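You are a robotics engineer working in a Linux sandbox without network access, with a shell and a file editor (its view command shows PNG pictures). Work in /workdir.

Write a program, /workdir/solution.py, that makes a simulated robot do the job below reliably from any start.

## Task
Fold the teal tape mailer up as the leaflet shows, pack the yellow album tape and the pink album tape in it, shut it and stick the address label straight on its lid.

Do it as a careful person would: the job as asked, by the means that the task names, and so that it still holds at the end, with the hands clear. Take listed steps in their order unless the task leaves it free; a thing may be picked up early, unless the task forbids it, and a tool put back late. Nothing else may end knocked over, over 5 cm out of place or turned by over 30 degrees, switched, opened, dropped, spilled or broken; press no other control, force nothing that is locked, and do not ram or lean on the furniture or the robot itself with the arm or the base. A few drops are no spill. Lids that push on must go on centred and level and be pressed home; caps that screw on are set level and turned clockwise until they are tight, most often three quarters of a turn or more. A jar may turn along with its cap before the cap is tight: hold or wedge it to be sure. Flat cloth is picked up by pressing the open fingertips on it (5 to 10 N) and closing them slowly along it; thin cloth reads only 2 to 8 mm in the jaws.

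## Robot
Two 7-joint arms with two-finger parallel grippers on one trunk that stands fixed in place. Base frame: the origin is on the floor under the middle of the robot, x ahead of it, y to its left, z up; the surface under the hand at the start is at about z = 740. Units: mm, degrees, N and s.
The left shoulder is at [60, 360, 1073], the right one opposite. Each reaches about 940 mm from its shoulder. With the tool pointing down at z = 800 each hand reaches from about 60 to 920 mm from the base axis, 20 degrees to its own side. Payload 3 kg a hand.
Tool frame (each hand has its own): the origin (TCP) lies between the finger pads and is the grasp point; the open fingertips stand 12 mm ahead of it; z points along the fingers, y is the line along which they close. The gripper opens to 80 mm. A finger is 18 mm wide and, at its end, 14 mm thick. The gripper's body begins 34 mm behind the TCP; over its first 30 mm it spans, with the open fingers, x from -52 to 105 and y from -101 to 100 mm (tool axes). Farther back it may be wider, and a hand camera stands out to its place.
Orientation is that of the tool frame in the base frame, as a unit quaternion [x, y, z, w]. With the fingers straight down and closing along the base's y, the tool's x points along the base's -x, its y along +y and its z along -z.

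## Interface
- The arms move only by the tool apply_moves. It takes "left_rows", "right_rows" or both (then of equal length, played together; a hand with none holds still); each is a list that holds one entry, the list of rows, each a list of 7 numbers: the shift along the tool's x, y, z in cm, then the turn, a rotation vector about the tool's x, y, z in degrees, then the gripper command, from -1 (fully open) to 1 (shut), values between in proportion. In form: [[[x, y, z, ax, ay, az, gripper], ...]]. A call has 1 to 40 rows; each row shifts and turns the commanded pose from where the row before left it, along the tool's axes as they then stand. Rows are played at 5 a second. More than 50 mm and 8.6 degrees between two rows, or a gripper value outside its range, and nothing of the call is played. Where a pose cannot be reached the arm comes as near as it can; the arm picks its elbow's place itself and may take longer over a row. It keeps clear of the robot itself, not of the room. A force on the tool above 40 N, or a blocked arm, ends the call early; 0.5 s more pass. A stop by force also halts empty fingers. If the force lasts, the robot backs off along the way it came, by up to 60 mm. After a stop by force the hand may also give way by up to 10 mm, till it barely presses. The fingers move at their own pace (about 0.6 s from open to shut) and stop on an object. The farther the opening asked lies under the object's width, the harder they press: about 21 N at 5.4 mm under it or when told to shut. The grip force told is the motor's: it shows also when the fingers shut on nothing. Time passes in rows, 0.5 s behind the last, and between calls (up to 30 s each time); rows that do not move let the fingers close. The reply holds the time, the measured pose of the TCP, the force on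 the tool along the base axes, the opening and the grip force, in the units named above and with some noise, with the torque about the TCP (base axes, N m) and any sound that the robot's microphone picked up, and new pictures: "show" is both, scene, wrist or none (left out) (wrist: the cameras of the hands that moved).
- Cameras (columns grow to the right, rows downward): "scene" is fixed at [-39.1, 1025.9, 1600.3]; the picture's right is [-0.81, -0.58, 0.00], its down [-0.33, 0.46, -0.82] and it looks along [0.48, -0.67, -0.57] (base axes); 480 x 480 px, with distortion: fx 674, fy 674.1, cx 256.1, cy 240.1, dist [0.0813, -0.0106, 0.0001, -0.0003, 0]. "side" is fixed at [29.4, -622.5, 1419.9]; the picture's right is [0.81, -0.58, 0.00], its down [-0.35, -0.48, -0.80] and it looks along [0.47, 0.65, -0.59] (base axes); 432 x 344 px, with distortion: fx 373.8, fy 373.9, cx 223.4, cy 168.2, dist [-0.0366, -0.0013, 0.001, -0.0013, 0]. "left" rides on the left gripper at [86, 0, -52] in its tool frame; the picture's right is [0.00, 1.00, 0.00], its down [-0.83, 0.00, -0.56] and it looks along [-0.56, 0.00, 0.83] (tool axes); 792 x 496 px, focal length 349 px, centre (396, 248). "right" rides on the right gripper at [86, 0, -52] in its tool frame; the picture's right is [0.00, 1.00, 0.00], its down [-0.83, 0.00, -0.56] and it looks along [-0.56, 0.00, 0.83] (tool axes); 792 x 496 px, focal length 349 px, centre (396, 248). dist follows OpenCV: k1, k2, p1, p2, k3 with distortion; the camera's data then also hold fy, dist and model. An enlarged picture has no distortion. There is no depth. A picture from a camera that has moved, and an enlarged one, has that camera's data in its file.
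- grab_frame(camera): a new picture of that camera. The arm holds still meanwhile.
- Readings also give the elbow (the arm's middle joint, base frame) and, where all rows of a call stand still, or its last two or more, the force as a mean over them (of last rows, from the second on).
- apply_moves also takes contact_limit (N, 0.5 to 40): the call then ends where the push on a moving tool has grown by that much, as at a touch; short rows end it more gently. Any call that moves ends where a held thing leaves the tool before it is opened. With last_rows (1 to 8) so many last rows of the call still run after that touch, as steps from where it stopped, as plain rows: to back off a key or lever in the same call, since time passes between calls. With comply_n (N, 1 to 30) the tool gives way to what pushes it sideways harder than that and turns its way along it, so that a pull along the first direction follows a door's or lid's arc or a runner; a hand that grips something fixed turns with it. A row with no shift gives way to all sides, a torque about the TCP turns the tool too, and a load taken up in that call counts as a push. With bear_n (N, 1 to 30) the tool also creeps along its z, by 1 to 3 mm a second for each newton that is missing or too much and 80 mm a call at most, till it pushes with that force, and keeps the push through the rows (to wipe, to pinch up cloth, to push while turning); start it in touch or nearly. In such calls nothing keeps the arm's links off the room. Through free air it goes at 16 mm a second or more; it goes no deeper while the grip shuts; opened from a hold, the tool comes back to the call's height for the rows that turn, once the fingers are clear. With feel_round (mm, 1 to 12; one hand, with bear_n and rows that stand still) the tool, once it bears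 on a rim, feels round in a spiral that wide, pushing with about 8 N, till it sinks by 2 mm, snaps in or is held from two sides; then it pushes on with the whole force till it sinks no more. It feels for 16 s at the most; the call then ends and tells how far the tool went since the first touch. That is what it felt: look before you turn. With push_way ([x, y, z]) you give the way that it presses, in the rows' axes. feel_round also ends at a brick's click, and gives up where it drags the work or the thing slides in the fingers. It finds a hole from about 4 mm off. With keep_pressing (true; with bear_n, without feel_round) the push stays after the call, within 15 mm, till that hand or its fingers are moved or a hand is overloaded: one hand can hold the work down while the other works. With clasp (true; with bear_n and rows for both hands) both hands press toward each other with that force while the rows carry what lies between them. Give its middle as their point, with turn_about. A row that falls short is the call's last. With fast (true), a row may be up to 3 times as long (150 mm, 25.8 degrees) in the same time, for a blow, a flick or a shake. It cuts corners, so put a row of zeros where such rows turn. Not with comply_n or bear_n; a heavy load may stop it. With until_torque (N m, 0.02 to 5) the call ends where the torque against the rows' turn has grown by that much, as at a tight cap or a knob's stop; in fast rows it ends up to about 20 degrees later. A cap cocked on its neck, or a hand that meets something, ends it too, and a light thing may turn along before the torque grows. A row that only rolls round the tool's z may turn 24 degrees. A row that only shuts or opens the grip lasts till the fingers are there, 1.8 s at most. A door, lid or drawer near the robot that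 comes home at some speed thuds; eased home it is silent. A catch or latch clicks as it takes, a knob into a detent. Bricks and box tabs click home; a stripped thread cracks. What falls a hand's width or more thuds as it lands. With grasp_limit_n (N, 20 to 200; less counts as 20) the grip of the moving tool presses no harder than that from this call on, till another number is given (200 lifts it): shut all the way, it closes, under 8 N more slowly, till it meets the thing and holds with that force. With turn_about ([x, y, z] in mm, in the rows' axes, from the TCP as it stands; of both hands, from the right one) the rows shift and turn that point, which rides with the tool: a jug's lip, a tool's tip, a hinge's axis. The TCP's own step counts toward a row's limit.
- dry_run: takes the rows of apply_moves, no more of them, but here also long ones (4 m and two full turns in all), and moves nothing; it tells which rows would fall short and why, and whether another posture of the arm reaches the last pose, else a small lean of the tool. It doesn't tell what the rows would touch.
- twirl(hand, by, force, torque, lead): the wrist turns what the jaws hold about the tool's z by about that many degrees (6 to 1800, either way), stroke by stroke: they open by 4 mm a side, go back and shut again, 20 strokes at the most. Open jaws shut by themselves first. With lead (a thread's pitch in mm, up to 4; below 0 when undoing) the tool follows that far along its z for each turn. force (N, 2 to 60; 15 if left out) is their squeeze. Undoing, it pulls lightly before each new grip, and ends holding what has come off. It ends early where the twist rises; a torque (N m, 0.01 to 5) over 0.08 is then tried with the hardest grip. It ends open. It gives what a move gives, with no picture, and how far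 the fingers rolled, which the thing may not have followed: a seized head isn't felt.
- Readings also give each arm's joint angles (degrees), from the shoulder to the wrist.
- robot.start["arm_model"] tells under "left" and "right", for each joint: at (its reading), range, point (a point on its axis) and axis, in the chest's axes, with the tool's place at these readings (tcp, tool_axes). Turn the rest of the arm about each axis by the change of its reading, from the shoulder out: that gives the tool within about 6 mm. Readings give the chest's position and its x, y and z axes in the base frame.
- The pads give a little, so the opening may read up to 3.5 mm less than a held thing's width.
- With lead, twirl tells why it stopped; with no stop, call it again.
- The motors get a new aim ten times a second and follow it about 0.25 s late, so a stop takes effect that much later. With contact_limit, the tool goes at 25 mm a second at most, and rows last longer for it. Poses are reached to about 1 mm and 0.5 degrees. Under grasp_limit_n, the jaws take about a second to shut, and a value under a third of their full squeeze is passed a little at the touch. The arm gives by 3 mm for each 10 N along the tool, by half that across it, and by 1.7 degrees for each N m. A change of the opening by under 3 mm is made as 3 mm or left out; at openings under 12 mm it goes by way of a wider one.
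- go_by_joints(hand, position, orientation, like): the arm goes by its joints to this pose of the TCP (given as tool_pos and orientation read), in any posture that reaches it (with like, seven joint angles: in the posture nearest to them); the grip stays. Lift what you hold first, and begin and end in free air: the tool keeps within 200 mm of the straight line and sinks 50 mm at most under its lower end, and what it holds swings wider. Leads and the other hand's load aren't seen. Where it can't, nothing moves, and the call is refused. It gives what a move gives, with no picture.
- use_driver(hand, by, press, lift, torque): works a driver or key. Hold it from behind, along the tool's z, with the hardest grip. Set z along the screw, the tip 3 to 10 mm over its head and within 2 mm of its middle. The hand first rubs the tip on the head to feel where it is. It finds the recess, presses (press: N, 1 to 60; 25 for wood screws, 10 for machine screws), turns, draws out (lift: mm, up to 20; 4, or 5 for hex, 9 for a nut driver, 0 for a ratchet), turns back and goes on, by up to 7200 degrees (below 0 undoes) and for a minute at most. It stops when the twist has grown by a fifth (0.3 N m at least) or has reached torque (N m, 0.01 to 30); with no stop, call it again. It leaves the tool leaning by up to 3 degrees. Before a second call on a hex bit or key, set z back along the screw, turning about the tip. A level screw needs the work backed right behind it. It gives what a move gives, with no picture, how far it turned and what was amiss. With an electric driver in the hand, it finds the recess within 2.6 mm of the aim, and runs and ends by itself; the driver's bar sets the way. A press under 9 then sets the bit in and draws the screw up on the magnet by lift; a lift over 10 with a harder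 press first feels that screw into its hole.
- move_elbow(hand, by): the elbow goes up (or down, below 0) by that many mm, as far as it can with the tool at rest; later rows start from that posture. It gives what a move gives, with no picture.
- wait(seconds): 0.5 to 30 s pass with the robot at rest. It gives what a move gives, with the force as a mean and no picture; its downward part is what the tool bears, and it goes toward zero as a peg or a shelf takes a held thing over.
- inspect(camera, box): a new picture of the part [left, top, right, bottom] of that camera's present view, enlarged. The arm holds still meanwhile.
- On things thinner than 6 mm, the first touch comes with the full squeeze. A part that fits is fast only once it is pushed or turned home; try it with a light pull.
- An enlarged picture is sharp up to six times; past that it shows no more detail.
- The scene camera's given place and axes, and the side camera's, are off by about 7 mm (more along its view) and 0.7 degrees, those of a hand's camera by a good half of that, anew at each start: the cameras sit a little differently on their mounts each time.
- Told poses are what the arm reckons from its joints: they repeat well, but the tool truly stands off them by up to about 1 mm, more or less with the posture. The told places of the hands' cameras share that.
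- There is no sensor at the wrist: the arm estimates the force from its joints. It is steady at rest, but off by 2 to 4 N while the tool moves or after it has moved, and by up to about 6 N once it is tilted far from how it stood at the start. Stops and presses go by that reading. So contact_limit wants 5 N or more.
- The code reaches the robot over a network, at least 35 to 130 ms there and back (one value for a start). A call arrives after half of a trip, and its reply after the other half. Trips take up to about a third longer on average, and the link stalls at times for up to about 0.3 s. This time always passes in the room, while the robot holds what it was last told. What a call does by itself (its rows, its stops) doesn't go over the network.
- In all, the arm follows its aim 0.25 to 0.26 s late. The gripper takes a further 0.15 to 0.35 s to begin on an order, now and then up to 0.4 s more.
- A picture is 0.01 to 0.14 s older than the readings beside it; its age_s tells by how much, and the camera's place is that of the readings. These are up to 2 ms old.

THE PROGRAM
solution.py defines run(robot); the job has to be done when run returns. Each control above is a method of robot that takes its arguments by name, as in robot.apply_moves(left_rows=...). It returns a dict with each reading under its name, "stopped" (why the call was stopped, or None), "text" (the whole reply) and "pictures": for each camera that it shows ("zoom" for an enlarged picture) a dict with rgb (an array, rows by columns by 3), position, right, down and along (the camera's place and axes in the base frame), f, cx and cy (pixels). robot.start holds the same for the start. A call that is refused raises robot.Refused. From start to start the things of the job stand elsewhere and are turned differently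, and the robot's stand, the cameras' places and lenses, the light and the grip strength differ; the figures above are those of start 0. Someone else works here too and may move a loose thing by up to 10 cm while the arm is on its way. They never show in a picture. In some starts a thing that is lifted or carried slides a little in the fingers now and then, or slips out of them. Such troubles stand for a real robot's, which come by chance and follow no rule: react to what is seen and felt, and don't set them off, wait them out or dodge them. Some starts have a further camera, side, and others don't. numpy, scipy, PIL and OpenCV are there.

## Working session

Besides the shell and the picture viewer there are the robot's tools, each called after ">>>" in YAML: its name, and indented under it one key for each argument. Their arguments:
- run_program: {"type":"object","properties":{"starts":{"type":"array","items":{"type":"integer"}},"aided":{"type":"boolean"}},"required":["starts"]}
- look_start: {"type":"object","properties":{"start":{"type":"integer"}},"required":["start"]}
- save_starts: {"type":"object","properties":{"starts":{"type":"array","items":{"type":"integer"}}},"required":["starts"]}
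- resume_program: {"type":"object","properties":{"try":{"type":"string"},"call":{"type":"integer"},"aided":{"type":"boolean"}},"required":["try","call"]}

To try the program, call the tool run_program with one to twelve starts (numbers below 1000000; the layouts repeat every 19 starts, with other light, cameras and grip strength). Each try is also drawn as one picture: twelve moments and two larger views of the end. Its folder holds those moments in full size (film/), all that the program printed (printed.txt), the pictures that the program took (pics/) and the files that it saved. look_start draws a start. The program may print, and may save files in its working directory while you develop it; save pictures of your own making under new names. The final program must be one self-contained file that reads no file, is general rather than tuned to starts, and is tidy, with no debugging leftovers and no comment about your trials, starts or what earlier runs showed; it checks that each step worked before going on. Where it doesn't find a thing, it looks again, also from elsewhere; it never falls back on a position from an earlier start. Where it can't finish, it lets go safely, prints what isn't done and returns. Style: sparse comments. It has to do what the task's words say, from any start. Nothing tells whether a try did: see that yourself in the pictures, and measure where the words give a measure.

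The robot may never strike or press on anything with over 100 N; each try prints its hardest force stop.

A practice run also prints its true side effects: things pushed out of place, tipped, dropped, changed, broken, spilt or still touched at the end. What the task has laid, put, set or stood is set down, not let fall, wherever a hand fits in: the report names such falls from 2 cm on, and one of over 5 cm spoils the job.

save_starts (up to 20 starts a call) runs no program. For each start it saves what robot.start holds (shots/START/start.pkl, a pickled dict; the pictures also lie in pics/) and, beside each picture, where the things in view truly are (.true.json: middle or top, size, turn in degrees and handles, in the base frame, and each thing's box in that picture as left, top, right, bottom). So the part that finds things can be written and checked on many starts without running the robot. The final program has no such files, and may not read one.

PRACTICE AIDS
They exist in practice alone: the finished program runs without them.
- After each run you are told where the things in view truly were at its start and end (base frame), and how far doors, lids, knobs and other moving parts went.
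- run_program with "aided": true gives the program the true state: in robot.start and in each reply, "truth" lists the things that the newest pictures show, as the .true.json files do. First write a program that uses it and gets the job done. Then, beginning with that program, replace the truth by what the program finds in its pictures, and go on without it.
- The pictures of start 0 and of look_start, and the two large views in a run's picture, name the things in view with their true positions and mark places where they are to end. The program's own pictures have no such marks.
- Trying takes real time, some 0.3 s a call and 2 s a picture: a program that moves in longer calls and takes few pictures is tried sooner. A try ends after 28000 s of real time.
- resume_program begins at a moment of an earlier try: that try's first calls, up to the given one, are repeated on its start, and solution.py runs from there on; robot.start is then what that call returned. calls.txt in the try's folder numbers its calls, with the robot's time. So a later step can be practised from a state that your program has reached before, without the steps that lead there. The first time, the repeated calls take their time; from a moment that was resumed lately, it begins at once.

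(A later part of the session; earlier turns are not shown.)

```bash
cd /workdir; cat dev.py e_full.py e_survey.py mk.py keep.sh sites.py
```

```text
# ---- dev shim
import pickle, base64
LOG=[];SNAPS=[]
class Counted:
    def __init__(s, r, n=0):
        s.r=r; s.n=n; s.start=r.start; s.Refused=r.Refused; s.truth=r.start.get('truth',[]); s.known={t['name']:t for t in s.truth}
    def __getattr__(s, k):
        f=getattr(s.r,k)
        def g(**kw):
            o=f(**kw); s.n+=1
            if isinstance(o,dict) and 'left_joint angles' in o: LOG.append((k,kw,{q:v for q,v in o.items() if q not in('pictures','truth')}))
            if isinstance(o,dict) and o.get('truth'): s.truth=o['truth']; s.known.update({t['name']:t for t in s.truth})
            return o
        return g
ABBR={'front wall':'fw','back wall':'bw','lid':'lid','tuck flap':'tuck'}
def _tr(self):
    o=[]; head=[]
    for t in self.robot.truth:
        n=t['name'].replace('teal tape mailer','').strip()
        if 'now' in t:
            v=t['now']; k=ABBR.get(n) or ''.join(w[0] for w in n.split())
            if abs(v)>=1.5 and (abs(v-90)>=1.5 or k in('lid','tuck','llw','rlw') or k not in self.done90): o.append(f"{k}={v:.0f}")
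            if abs(v-90)<1.5: self.done90.add(k)
            else: self.done90.discard(k)
        elif n=='' and self.box is not None:
            c=self.box.local(t['centre']); head=[f"box({c[0]:.0f},{c[1]:.0f},{c[2]:.0f}) y{t['yaw']+90-self.box.yaw:.0f} t{t['tilt']}"]
        elif ('album' in n or n=='address label') and self.box is not None and 'centre' in t:
            c=self.box.local(t['centre'])
            if np.hypot(c[0],c[1])<150: o.append(f"~{n[0].upper()}({c[0]:.0f},{c[1]:.0f},{c[2]:.0f})y{t['yaw']-self.box.yaw:.0f}t{t['tilt']}")
    return ' '.join(head+sorted(o))
def _tell(self,tag,*hands):
    if not hasattr(self,'done90'): self.done90=set()
    a=self.arms; r=a.last; f=self.box or Frame((0,0,740),0); o=[]
    for h in hands:
        p,M=a.pose(h); q=f.local(p+M@vec(0,0,12)); F=f.axes.T@a.force(h)
        o.append(f"{h[0].upper()}({q[0]:.0f},{q[1]:.0f},{q[2]:.1f}) F({F[0]:.0f},{F[1]:.0f},{F[2]:.0f}) w{a.width(h)}")
    snd=[l for l in r['text'].split('\n') if any(k in l for k in('sound','click','thud'))]
    with open('trace.txt','a') as fh: print(f"{tag} #{self.robot.n} t{r['clock']:.0f}",*o,_tr(self),*snd,file=fh)
    if tag in('fail','end'): print(tag,f"t{r['clock']:.0f}",*o,_tr(self))
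def _true(self,name): return self.robot.known.get(name)
def _tframe(self,name,add=90):
    t=_true(self,name); return Frame((*t['centre'][:2],740),t['yaw']+add)
def _mark(self,name):
    import cloudless
def _enc(v):
    if type(v).__module__ in('builtins','numpy'):
        return {k:_enc(x) for k,x in v.items()} if type(v) is dict else [_enc(x) for x in v] if type(v) is list else v
    return {'__cls':type(v).__name__,'d':{k:_enc(x) for k,x in v.__dict__.items() if k not in('robot','arms')}}
def _dec(v,j):
    if type(v) is dict and '__cls' in v:
        o=object.__new__(globals()[v['__cls']]); o.__dict__.update({k:_dec(x,j) for k,x in v['d'].items()})
        if v['__cls']=='Eyes': o.robot=j.robot
        return o
    return {k:_dec(x,j) for k,x in v.items()} if type(v) is dict else [_dec(x,j) for x in v] if type(v) is list else v
def _mark(self,name):
    st={k:_enc(v) for k,v in self.__dict__.items() if k not in('robot','arms','go','wait')}
    pickle.dump(dict(n=self.robot.n,aim=self.arms.aim,goal=self.arms.goal,st=st,known=self.robot.known),open(f'ck_{name}.pkl','wb'))
    with open('trace.txt','a') as fh: print(f'[ck {name} #{self.robot.n}]',file=fh)
def _snap(self,*cams):
    for c in cams:
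        self.robot.grab_frame(camera=c)
        if 'MOCK' not in globals():
            SNAPS.append(dict(n=self.robot.n,cam=c,known=dict(self.robot.known),truth=self.robot.truth,box=self.box and (self.box.origin,self.box.yaw),pose=self.arms.pose(c),line=__import__('sys')._getframe(1).f_code.co_name))
def _note(self,lines,stop):
    o=[re.sub(r'out of reach, approached as far as the arm can: ','short ',t)[:170] for t in lines if 'out of reach' in t]+([stop[:90]] if stop else [])
    if o and 'MOCK' not in globals():
        with open('trace.txt','a') as fh: print('  !',self.robot.n,*o,file=fh)
Arms.note=_note
Job.tell=_tell; Job.true=_true; Job.tframe=_tframe; Job.mark=_mark; Job.snap=_snap
def begin(robot):
    ck=pickle.loads(base64.b64decode(CK)) if CK else None
    robot.start.setdefault('pictures',{})
    j=Job(Counted(robot,ck['n'] if ck else 0))
    if ck:
        j.arms.aim={h:(*a,ck['gap'][h]) for h,a in ck['aim'].items()} if 'gap' in ck else ck['aim']
        j.arms.goal=dict(j.arms.aim)
        j.robot.known={**ck['known'],**j.robot.known}
        for k,v in ck['st'].items(): setattr(j,k,_dec(v,j))
    return j
def run(robot):
    j=begin(robot)
    try: experiment(j)
    except Failed as e:
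        print('FAILED',e); j.tell('fail','left','right')
    if 'MOCK' not in globals(): pickle.dump(LOG,open('log.pkl','wb')); pickle.dump(SNAPS,open('snaps.pkl','wb'))
def setup(j,out=True):
    j.park(left=[],right=[]); j.snap('left','right')
    j.tell('survey')
    j.go({h:[BASE.of(h).tip(470,140,290,BASE.of(h).tool(110))] for h in SIDE}); j.snap('left','right')
    j.park(left=[],right=[])
    j.box=j.tframe('teal tape mailer'); j.edge,j.lane=SITES[layout_of(j)]
    j.rack=np.mean([j.true(c+' album tape')['centre'] for c in('yellow','pink')],0)
    far={h:max(np.linalg.norm(p-vec(60,360*SIDE[h],0)[:2]) for p in (j.box.at(210,0,0)[:2],j.site().at(245,0,0)[:2])) for h in SIDE}
    j.holder='right' if far['left']>790 and far['right']<far['left'] else 'left'
    if ROLE: j.holder=ROLE
def packing(j):
    j.snap('left','right')
    if 'MOCK' in globals(): MOCK.free=True
    j.pack(j.tframe('yellow album tape',0),2.8,36,35)
    if 'MOCK' in globals(): del MOCK.O['yellow a']
    j.snap('left','right')
    j.pack(j.tframe('pink album tape',0),19.8,28,43)
    if 'MOCK' in globals(): del MOCK.O['pink alb']
    j.park(right=[]); j.snap('left','right')
    j.mark('packed')
def labelling(j):
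    j.snap('left','right')
    label=j.tframe('address label'); hand=j.reach_label(label)
    j.peel_label(hand,label)
    j.mark('label')
    j.stick_label(hand)
    j.snap('left','right'); j.tell('end')
def experiment(j):
    setup(j); j.erect(); packing(j); j.close(); labelling(j)
ROLE=None
def dry(j,hand,way):
    poses=[j.arms.goal[hand]]
    for p,M,w,_,_ in way: poses.append((p,M,80))
    rows=[[*map(float,M.T@(q-p)/10),*map(float,Rotation.from_matrix(M.T@N).as_rotvec(degrees=True)),-1] for (p,M,_),(q,N,_) in zip(poses,poses[1:])]
    return j.robot.dry_run(**{hand+'_rows':[rows]})
def experiment(j):
    j.park(left=[],right=[]); j.snap('left','right')
    j.go({h:[BASE.of(h).tip(470,140,290,BASE.of(h).tool(110))] for h in SIDE}); j.snap('left','right')
    j.box=j.tframe('teal tape mailer'); j.edge,j.lane=SITES[layout_of(j)]
    j.park(left=[],right=[]); j.snap('left','right')
    label=j.tframe('address label'); out=open('dry.txt','w')
    for hand,skews in(('left',(-40,-20,0,20)),('right',(-15,0,10,20,30,40))):
        if hand=='right': j.go({'left':[BASE.tip(520,540,380,BASE.tool(0,20))]})
        f=label.of(hand)
        for j.skew in skews:
            r=dry(j,hand,[f.tip(-10,0,200,f.tool(70,-10),80)]+[j.under_label(f,*c) for c in((-50,130),(-62,90),(-50,58),(-33,70))])
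            print(hand,j.skew,round(np.linalg.norm(from_shoulder(hand,*j.under_label(f,-33,70)[:2]))),r['text'].replace('\n',' | '),file=out)
    print({k:str(v)[:100] for k,v in r.items()},file=out); out.close()
    pickle.dump(j.robot.known,open('known.pkl','wb'))
import sys,base64,glob,pickle,os
def source(exp='exp.py',ck=''):
    return ''.join(open(f).read() for f in('p_base.py','p_eyes.py','p_job.py','dev.py') if os.path.exists(f))+f'CK={ck!r}\n'+open(exp).read()
if __name__=='__main__':
    ck=''
    if len(sys.argv)>2:
        a=sys.argv[1].split(':'); d=glob.glob(f'runs/{int(a[0]):03d}_*'+('' if len(a)<2 else 'start'+a[1]))[0]; raw=open(f'{d}/ck_{sys.argv[2]}.pkl','rb').read(); ck=base64.b64encode(raw).decode()
        print('resume',d[5:],pickle.loads(raw)['n'])
    s=source(ck=ck); compile(s,'s','exec'); open('solution.py','w').write(s)
#!/bin/bash
for d in runs/$1_*; do n=$(basename $d); mkdir -p data/$n; cp -r $d/pics/* data/$n/ 2>/dev/null; cp $d/known.pkl $d/snaps.pkl data/$n/ 2>/dev/null; done
SITES={0: (356, 8), 1: (356, 58), 2: (306, -44), 3: (256, 5), 4: (306, -46), 5: (256, 49), 6: (356, 6), 7: (406, -104), 8: (306, 1), 9: (256, -49), 10: (406, -39), 11: (306, 54), 12: (406, 108), 13: (356, 1), 14: (256, -92), 15: (206, -100), 16: (256, 53), 17: (306, 55), 18: (356, 10)}
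BOXES={0: (568.0, 45.0), 1: (542.0, 109.0), 2: (467.0, -25.0), 3: (420.0, -22.0), 4: (496.0, -76.0), 5: (368.0, 63.0), 6: (533.0, 39.0), 7: (540.0, -81.0), 8: (416.0, -14.0), 9: (352.0, -17.0), 10: (535.0, -75.0), 11: (433.0, 53.0), 12: (551.0, 123.0), 13: (436.0, 10.0), 14: (408.0, -47.0), 15: (386.0, -57.0), 16: (447.0, 59.0), 17: (496.0, 36.0), 18: (437.0, -33.0)}
def layout_of(j):
    c=j.true('teal tape mailer')['centre']
    return min(BOXES,key=lambda s:np.hypot(BOXES[s][0]-c[0],BOXES[s][1]-c[1]))
```

```bash
cd /workdir; ls runs | tail -12; ls runs/080_start7 runs/080_start7/pics runs/080_start7/film; cat runs/080_start7/trace.txt | cut -c1-220 | tail -45
```

```text
079_start15
079_start16
079_start17
079_start3
079_start4
079_start5
079_start8
079_start9
080_start14
080_start16
080_start3
080_start7
runs/080_start7:
calls.txt
ck_closed.pkl
ck_first.pkl
ck_handed.pkl
ck_hookedleft.pkl
ck_hookedright.pkl
ck_label.pkl
ck_laid.pkl
ck_packed.pkl
ck_raised.pkl
ck_raised2.pkl
ck_slid.pkl
ck_tray.pkl
ck_tuck.pkl
ck_turned.pkl
ck_wings.pkl
film
film.png
log.pkl
pics
printed.txt
snaps.pkl
solution.py
trace.txt

runs/080_start7/film:
00_0s.png
01_24s.png
02_46s.png
03_76s.png
04_107s.png
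05_129s.png
06_166s.png
07_196s.png
08_248s.png
09_311s.png
10_367s.png
11_456s.png

runs/080_start7/pics:
000_left.json
000_left.png
000_right.json
000_right.png
000_scene.json
000_scene.png
000_side.json
000_side.png
005_left.json
005_left.png
006_right.json
006_right.png
009_left.json
009_left.png
010_right.json
010_right.png
016_right.json
016_right.png
017_left.json
017_left.png
112_left.json
112_left.png
113_right.json
113_right.png
116_right.json
116_right.png
118_right.json
118_right.png
120_right.json
120_right.png
123_right.json
123_right.png
124_left.json
124_left.png
128_left.json
128_left.png
129_right.json
129_right.png
131_right.json
131_right.png
133_right.json
133_right.png
135_right.json
135_right.png
139_right.json
139_right.png
140_left.json
140_left.png
146_left.json
146_left.png
147_right.json
147_right.png
175_left.json
175_left.png
187_left.json
187_left.png
188_right.json
188_right.png
192_left.json
192_left.png
194_left.json
194_left.png
199_left.json
199_left.png
204_left.json
204_left.png
206_left.json
206_left.png
218_left.json
218_left.png
219_right.json
219_right.png
tape #92 t240 R(114,-343,63.3) F(-1,-0,1) w16.5 box(1,0,1) y0 t0 llw=5
in #97 t248 R(10,-0,53.7) F(-2,-1,-1) w16.5 box(1,0,1) y0 t0 lid=-6 liw=98 lwt=81 riw=92 rwt=87 ~Y(22,-1,37)y-90t124
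out #98 t252 R(-45,-40,170.4) F(-0,-0,-1) w26.5 box(1,0,1) y0 t0 lid=-6 lwt=81 riw=92 rwt=87 ~Y(8,0,11)y-90t180
tape #106 t261 R(97,-411,63.6) F(-2,-1,0) w16.5 box(1,0,1) y0 t0 llw=5 ~Y(8,0,11)y-90t180
in #111 t269 R(-5,-0,66.5) F(-1,-1,-2) w16.5 box(1,0,1) y0 t0 lid=-6 liw=98 lwt=81 riw=92 rwt=87 ~P(9,0,52)y-90t132 ~Y(8,0,11)y-90t180
out #112 t273 R(-46,-40,169.6) F(-2,1,-2) w26.5 box(1,0,1) y0 t0 lid=-6 lwt=81 riw=92 rwt=87 ~P(15,-1,28)y-92t180 ~Y(8,0,11)y-90t180
[ck packed #116]
steady #117 t283 L(-34,85,39.4) F(-1,2,1) w9.5 box(1,0,2) y0 t0 lid=-6 liw=99 llw=5 lwt=81 riw=92 ~P(15,-1,29)y-92t180 ~Y(8,-1,12)y-90t180
wpinch #118 t289 R(56,-114,125.3) F(-1,-1,-1) w2.9 box(1,0,2) y0 t0 liw=100 llw=5 lwt=81 rwt=87 ~P(15,0,29)y-92t180 ~Y(8,-1,12)y-90t180
w90 #119 t294 R(20,-77,125.9) F(-2,-1,-0) w2.9 box(1,0,2) y0 t0 liw=100 lwt=81 riw=92 rlw=89 rwt=87 ~P(15,-1,29)y-92t180 ~Y(8,-1,12)y-90t180
wpre #120 t299 R(68,-130,133.6) F(-2,-1,1) w27.8 box(1,0,2) y0 t0 liw=100 llw=5 lwt=80 rlw=47 rwt=87 ~P(15,0,29)y-92t180 ~Y(9,0,12)y-90t180
wing #121 t301 R(55,-58,125.5) F(-2,-2,-1) w49.9 box(2,1,2) y1 t0 lid=-8 liw=100 lwt=80 rlw=122 rwt=87 ~P(16,1,29)y-92t180 ~Y(9,0,12)y-89t180
wsq #122 t305 R(54,-58,125.9) F(-1,-2,-1) w5.5 box(1,0,2) y0 t0 liw=100 lwt=80 rlw=172 rwt=87 ~P(15,0,29)y-92t180 ~Y(8,0,12)y-90t180
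woff #124 t312 R(-1,-150,219.2) F(-1,-2,-1) w20.3 box(1,0,2) y0 t0 lid=-6 liw=100 llw=5 lwt=80 rlw=97 ~P(15,0,29)y-92t180 ~Y(9,0,12)y-90t180
steady #126 t320 R(-35,-85,39.2) F(-1,-2,-1) w9.5 box(0,1,2) y0 t0 lid=-6 llw=5 lwt=79 riw=93 rlw=97 rwt=87 ~P(15,1,29)y-92t180 ~Y(8,0,12)y-90t180
wpinch #127 t326 L(56,114,125.6) F(-1,0,1) w2.9 box(0,1,2) y0 t0 lwt=79 riw=93 rlw=97 rwt=87 ~P(14,0,29)y-92t180 ~Y(8,0,12)y-90t180
w90 #128 t330 L(20,78,126.3) F(-1,2,1) w2.9 box(0,1,2) y0 t0 liw=100 llw=90 lwt=79 riw=93 rlw=97 rwt=87 ~P(14,1,29)y-92t180 ~Y(8,0,12)y-90t180
wpre #129 t335 L(67,130,133.8) F(1,1,1) w27.8 box(0,1,2) y0 t0 llw=47 lwt=79 riw=93 rlw=97 rwt=87 ~P(14,0,29)y-92t180 ~Y(8,0,12)y-90t180
wing #130 t338 L(55,59,125.3) F(-1,1,3) w49.9 box(1,0,2) y0 t0 lid=-8 llw=122 lwt=79 riw=93 rwt=87 ~P(15,-1,29)y-93t180 ~Y(9,-1,12)y-90t180
wsq #131 t341 L(54,59,126.3) F(0,1,3) w7.9 box(0,0,2) y0 t0 lid=-2 llw=168 lwt=79 riw=93 rlw=97 rwt=87 ~P(14,0,29)y-92t180 ~Y(8,0,12)y-90t180
woff #133 t348 L(-1,151,219.9) F(-1,2,1) w19.6 box(0,1,2) y0 t0 lid=-6 llw=97 riw=93 rlw=97 rwt=87 ~P(14,0,29)y-92t180 ~Y(8,0,12)y-90t180
[ck wings #133]
tuck #134 t353 L(56,31,189.7) F(-1,2,1) w2.9 box(0,0,2) y0 t0 llw=97 riw=93 rlw=97 rwt=87 ~P(14,-1,29)y-92t180 ~Y(8,0,12)y-90t180
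bent #135 t359 L(50,29,185.9) F(-2,1,1) w80.0 box(0,0,2) y0 t0 lid=-4 llw=97 riw=93 rlw=97 rwt=88 tuck=26 ~P(14,-1,29)y-92t180 ~Y(8,0,12)y-90t180
palm #136 t363 L(19,30,130.8) F(-2,2,4) w80.0 box(0,0,2) y0 t0 llw=97 lwt=79 riw=93 rlw=97 rwt=88 tuck=87 ~P(14,-1,29)y-92t180 ~Y(8,0,12)y-90t180
creased #138 t367 L(17,31,244.9) F(-1,1,-0) w80.0 box(0,0,2) y0 t0 lid=-4 llw=97 riw=93 rlw=97 rwt=88 tuck=47 ~P(14,-1,29)y-92t180 ~Y(8,0,12)y-90t180
[ck tuck #140]
lean #141 t374 R(-1,-89,61.8) F(-3,-7,21) w80.0 box(0,1,1) y0 t0 lid=-4 llw=97 riw=93 rlw=97 rwt=87 tuck=47 ~P(14,-1,28)y-92t180 ~Y(8,0,11)y-90t180
c48 #142 t380 L(-27,28,114.8) F(-3,1,5) w80.0 box(0,1,1) y0 t0 lid=48 llw=97 lwt=79 riw=93 rlw=97 rwt=87 tuck=101 ~P(14,0,28)y-92t180 ~Y(8,0,11)y-90t180
c68 #143 t381 L(-36,28,84.2) F(-5,3,4) w80.0 box(0,1,1) y0 t0 lid=67 llw=97 lwt=79 riw=93 rlw=97 rwt=87 tuck=108 ~P(14,0,28)y-92t180 ~Y(8,0,11)y-90t180
shut #144 t384 L(-53,28,62.7) F(-6,2,15) w79.6 box(0,1,1) y0 t0 lid=92 lwt=79 riw=93 rlw=97 rwt=87 tuck=88 ~P(14,0,28)y-92t180 ~Y(8,0,11)y-90t180
closed #149 t397 box(0,1,1) y0 t0 lid=92 liw=100 llw=97 lwt=79 rwt=87 tuck=88 ~P(14,0,28)y-92t180 ~Y(8,0,11)y-90t180
[ck closed #149]
skewl0 #154 t401 L(10,328,155.3) F(-1,1,2) w80.0 box(0,1,1) y0 t0 lid=92 liw=100 llw=97 lwt=79 rwt=87 ~P(14,0,28)y-92t180 ~Y(8,0,11)y-90t180
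lab #156 t403 L(19,325,72.3) F(-2,2,1) w80.0 box(0,1,1) y0 t0 lid=92 liw=100 llw=97 lwt=79 tuck=88 ~P(14,0,28)y-92t180 ~Y(8,0,11)y-90t180
labup #158 t406 L(3,329,88.8) F(0,1,1) w12.3 box(0,1,1) y0 t0 lid=92 liw=100 llw=97 lwt=79 tuck=88 ~P(14,0,28)y-92t180 ~Y(8,0,11)y-90t180
labpinch #159 t408 L(-1,330,87.0) F(-0,1,0) w0.3 box(0,1,1) y0 t0 lid=92 liw=100 llw=97 lwt=79 tuck=88 ~P(14,0,28)y-92t180 ~Y(8,0,11)y-90t180
peeled #160 t410 L(14,327,169.8) F(-2,0,-1) w0.3 box(0,1,1) y0 t0 lid=92 liw=100 llw=97 lwt=79 rwt=87 ~P(14,0,28)y-92t180 ~Y(8,0,11)y-90t180
[ck label #161]
laid #167 t421 L(-27,-18,72.3) F(1,2,2) w0.4 box(-4,-7,1) y1 t0 lid=92 llw=97 lwt=79 riw=93 rlw=97 rwt=87 tuck=88 ~A(1,-11,74)y-88t2 ~P(11,-3,28)y-92t180 ~Y(5,-3,11)y-89t180
[ck laid #168]
labhold #169 t428 R(29,-19,69.4) F(-1,-4,16) w0.0 box(-5,-7,1) y1 t0 lid=91 llw=97 riw=93 rlw=97 rwt=87 tuck=88 ~A(1,-11,74)y-88t2 ~P(11,-3,28)y-92t180 ~Y(5,-3,11)y-89t180
away #170 t431 L(-59,-18,88.8) F(-1,2,-2) w20.4 box(-5,-7,1) y1 t0 lid=92 llw=97 riw=93 rlw=97 rwt=87 tuck=88 ~A(-3,-11,64)y-88t2 ~P(11,-3,28)y-92t180 ~Y(5,-3,11)y-89t180
stuck #175 t452 L(-31,-19,72.5) F(-1,1,-0) w0.0 box(-3,-8,1) y1 t0 lid=92 llw=97 lwt=79 riw=93 rlw=97 rwt=87 tuck=88 ~A(-2,-12,62)y-88t2 ~P(12,-4,28)y-92t180 ~Y(6,-4,11)y-89t180
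end #180 t456 box(-3,-8,1) y1 t0 lid=92 liw=101 llw=97 lwt=79 rwt=87 tuck=88 ~A(-2,-12,62)y-88t2 ~P(12,-4,28)y-92t180 ~Y(6,-4,11)y-89t180
```

```bash
cd /workdir; cat util.py lay.py ortho.py mont.py | cut -c1-260; cat runs/080_start14/trace.txt | cut -c1-200 | head -20
```

```text
import json,numpy as np,cv2
from PIL import Image
def load(f):
    c=json.load(open(f.replace('.png','.json')))
    c={k:(np.array(v,float) if isinstance(v,list) else v) for k,v in c.items()}
    c['rgb']=np.array(Image.open(f).convert('RGB'));return c
def proj(c,P):
    d=np.asarray(P,float)-c['position'];z=d@c['along']
    x=d@c['right']/z;y=d@c['down']/z
    if 'dist' in c:
        k1,k2,p1,p2,k3=c['dist'];r2=x*x+y*y;s=1+k1*r2+k2*r2**2+k3*r2**3
        x,y=x*s+2*p1*x*y+p2*(r2+2*x*x),y*s+p1*(r2+2*y*y)+2*p2*x*y
    return np.stack([c['cx']+c['f']*x,c['cy']+c.get('fy',c['f'])*y],-1)
def ray(c,u,v): return c['along']+c['right']*(u-c['cx'])/c['f']+c['down']*(v-c['cy'])/c['f']
def back(c,u,v,z):
    d=ray(c,u,v);return c['position']+d*(z-c['position'][2])/d[2]
import json,glob,numpy as np,cv2
def things(s):
    T={}
    for f in glob.glob(f'shots/{s}/pics/*.true.json'):
        for t in json.load(open(f))['things']: T[t['name']]=t
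    return T
half=[(-117.5,0),(-117.5,85.5),(-115.5,113),(-100,137),(-60,137),(-58,88),(-58,150),(-51,216),(51,216),(58,150),(58,88),(60,137),(100,137),(115.5,113),(117,80),(140,115),(165,129),(203,129),(221,78),(227,73),(275,73),(282.5,60),(282.5,0)]
OUT=np.array(half+[(u,-v) for u,v in half[::-1]])
def R2(a): a=np.radians(a); return np.array([[np.cos(a),-np.sin(a)],[np.sin(a),np.cos(a)]])
if __name__=='__main__':
    names=set()
    W,H=400,300;sc=0.3
    M=np.full((H*5,W*4,3),255,np.uint8)
    for s in range(19):
        T=things(s); names|=set(T)
        im=np.full((H,W,3),255,np.uint8)
        px=lambda P:np.array([[W/2-y*sc,H-(x-100)*sc] for x,y in P],np.int32)
        b=T['teal tape mailer']
        cv2.fillPoly(im,[px(OUT@R2(b['yaw']+90).T+b['centre'][:2])],(130,130,0))
        for n,t in T.items():
            if 'size' in t and 'centre' in t and 'teal' not in n:
                a,c=t['size'][:2]
                if t['tilt']==90: c=t['size'][2]
                P=np.array([[-a,-c],[a,-c],[a,c],[-a,c]])/2@R2(t['yaw']).T+t['centre'][:2]
                cv2.polylines(im,[px(P)],True,(0,0,200) if 'label' in n else (0,0,0))
        k=[n for n in T if 'leaflet' in n and 'mailer' not in n]
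        if k:
            xe=T[k[0]]['centre'][0]-411; cv2.polylines(im,[px([(xe,-660),(xe,660)])],False,(200,0,0))
        cv2.polylines(im,[px([(100,0),(130,0)])],False,(200,0,0))
        cv2.putText(im,f"{s} box {b['centre'][:2]} {b['yaw']+90}",(3,14),0,0.45,(0,0,0)); cv2.rectangle(im,(0,0),(W-1,H-1),(150,150,150))
        M[s//4*H:s//4*H+H,s%4*W:s%4*W+W]=im
    cv2.imwrite('v/lay.png',M); print(names)
import numpy as np,cv2
from util import *
def ortho(c,x0=150,x1=950,y0=-650,y1=650,step=2.5,z=740):
    xs,ys=np.meshgrid(np.arange(x1,x0,-step),np.arange(y1,y0,-step),indexing='ij')
    P=np.stack([xs,ys,0*xs+z],-1);uv=proj(c,P).astype(np.float32);uv[(P-c['position'])@c['along']<10]=-9
    return cv2.remap(c['rgb'],uv[...,0]-.5,uv[...,1]-.5,cv2.INTER_LINEAR)
if __name__=='__main__':
    o=[]
    for s in (0,12,13,14,16,18):
        L,Rr=(ortho(load(f'shots/{s}/pics/000_{h}.png')) for h in('left','right'))
        im=np.concatenate([L[:,:260],Rr[:,260:]],1).copy()
        for x in range(200,950,100): cv2.putText(im,str(x),(245,int((950-x)/2.5)+4),0,.35,(255,255,0)); im[int((950-x)/2.5),::4]=255
        for y in range(-600,650,100): im[::4,int((650-y)/2.5)]=255
        cv2.putText(im,str(s),(5,20),0,.7,(255,255,0));o.append(im)
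    cv2.imwrite('v/a.png',np.concatenate([np.concatenate(o[:3],1),np.concatenate(o[3:],1)])[...,::-1])
import sys
from PIL import Image, ImageDraw
def mont(files,out,cols,w):
    ims=[Image.open(f).convert('RGB') for f in files]
    ims=[i.resize((w,int(i.height*w/i.width)),Image.LANCZOS) for i in ims]
    h=max(i.height for i in ims)
    rows=(len(ims)+cols-1)//cols
    M=Image.new('RGB',(cols*w,rows*h))
    d=ImageDraw.Draw(M)
    for k,i in enumerate(ims):
        M.paste(i,((k%cols)*w,(k//cols)*h))
        d.text(((k%cols)*w+3,(k//cols)*h+3),files[k][-34:],fill=(255,255,0))
    M.save(out)
if __name__=='__main__':
    mont(sys.argv[4:],sys.argv[1],int(sys.argv[2]),int(sys.argv[3]))
survey #5 t10 
hold #15 t25 L(100,22,7.4) F(-2,2,19) w80.0 box(0,0,2) y0 t0
push #16 t28 R(-129,-25,0.2) F(-10,-2,2) w0.0 box(0,-1,2) y0 t0
shove #17 t31 R(-106,-26,82.1) F(-6,-5,1) w0.0 box(7,-1,27) y0 t26 bw=26 fw=7
hop #19 t36 R(-109,-60,12.9) F(-0,0,1) w44.2 box(2,-1,7) y0 t5 bw=5
scoop #20 t40 R(-52,-60,114.9) F(-1,-2,-3) w44.4 box(13,-1,39) y0 t37 bw=34 fw=5 lid=3
pinch #21 t42 L(101,22,8.0) F(0,2,20) w80.0 R(-57,-60,89.7) F(7,-1,1) w2.9 box(9,-1,36) y0 t32 bw=28 fw=20 lid=4
  ! 23 stopped in row 4 (right hand): the force on the tool changed by as much as was asked; the 
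stood #23 t45 L(100,21,7.9) F(-2,0,2) w79.9 R(-56,-60,50.5) F(1,-3,2) w2.8 box(0,-1,11) y0 t9 bw=9 fw=80
slid #25 t50 R(-56,-60,51.4) F(-1,-4,3) w2.9 box(-1,-1,11) y1 t10 bw=11 fw=80
[ck slid #25]
lid #26 t54 L(211,34,5.1) F(-4,1,12) w50.0 box(-1,-1,11) y0 t10 bw=10 fw=80
T100 #27 t58 R(57,-60,153.9) F(-3,-5,1) w2.8 box(62,-1,69) y0 t95 bw=85 fw=-26 lid=10
off #28 t62 R(57,-59,152.9) F(0,-2,1) w2.8 box(96,0,75) y0 t60 bw=52 fw=8
T138 #29 t65 R(157,-59,131.3) F(-7,-9,29) w7.8 box(149,0,56) y0 t74 bw=73 fw=58
turned #31 t75 R(-56,-61,51.8) F(-1,-2,-0) w2.9 box(-1,-1,12) y0 t11 bw=32 fw=79
[ck turned #31]
be #32 t79 L(62,106,38.2) F(-0,2,-0) w80.0 box(-1,-1,12) y0 t11 bw=32 fw=79
be1 #33 t81 L(-4,92,40.2) F(1,4,3) w60.0 box(-4,0,12) y3 t9 bw=32 fw=80 lfe=-10
be140 #34 t85 L(36,71,44.0) F(0,-1,-1) w0.0 box(-1,-1,12) y0 t11 bw=32 fw=79
```

```bash
cd /workdir; d=runs/080_start7; python3 mont.py v/a.png 2 792 $d/pics/187_left.png $d/pics/192_left.png $d/pics/194_left.png $d/pics/199_left.png $d/pics/204_left.png $d/pics/218_left.png; sed -n '186,207p' $d/calls.txt | cut -c1-200; cat $d/printed.txt | cut -c1-600
```

```text
end t456 box(-3,-8,1) y1 t0 lid=92 liw=101 llw=97 lwt=79 rwt=87 tuck=88 ~A(-2,-12,62)y-88t2 ~P(12,-4,28)y-92t180 ~Y(6,-4,11)y-89t180
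```

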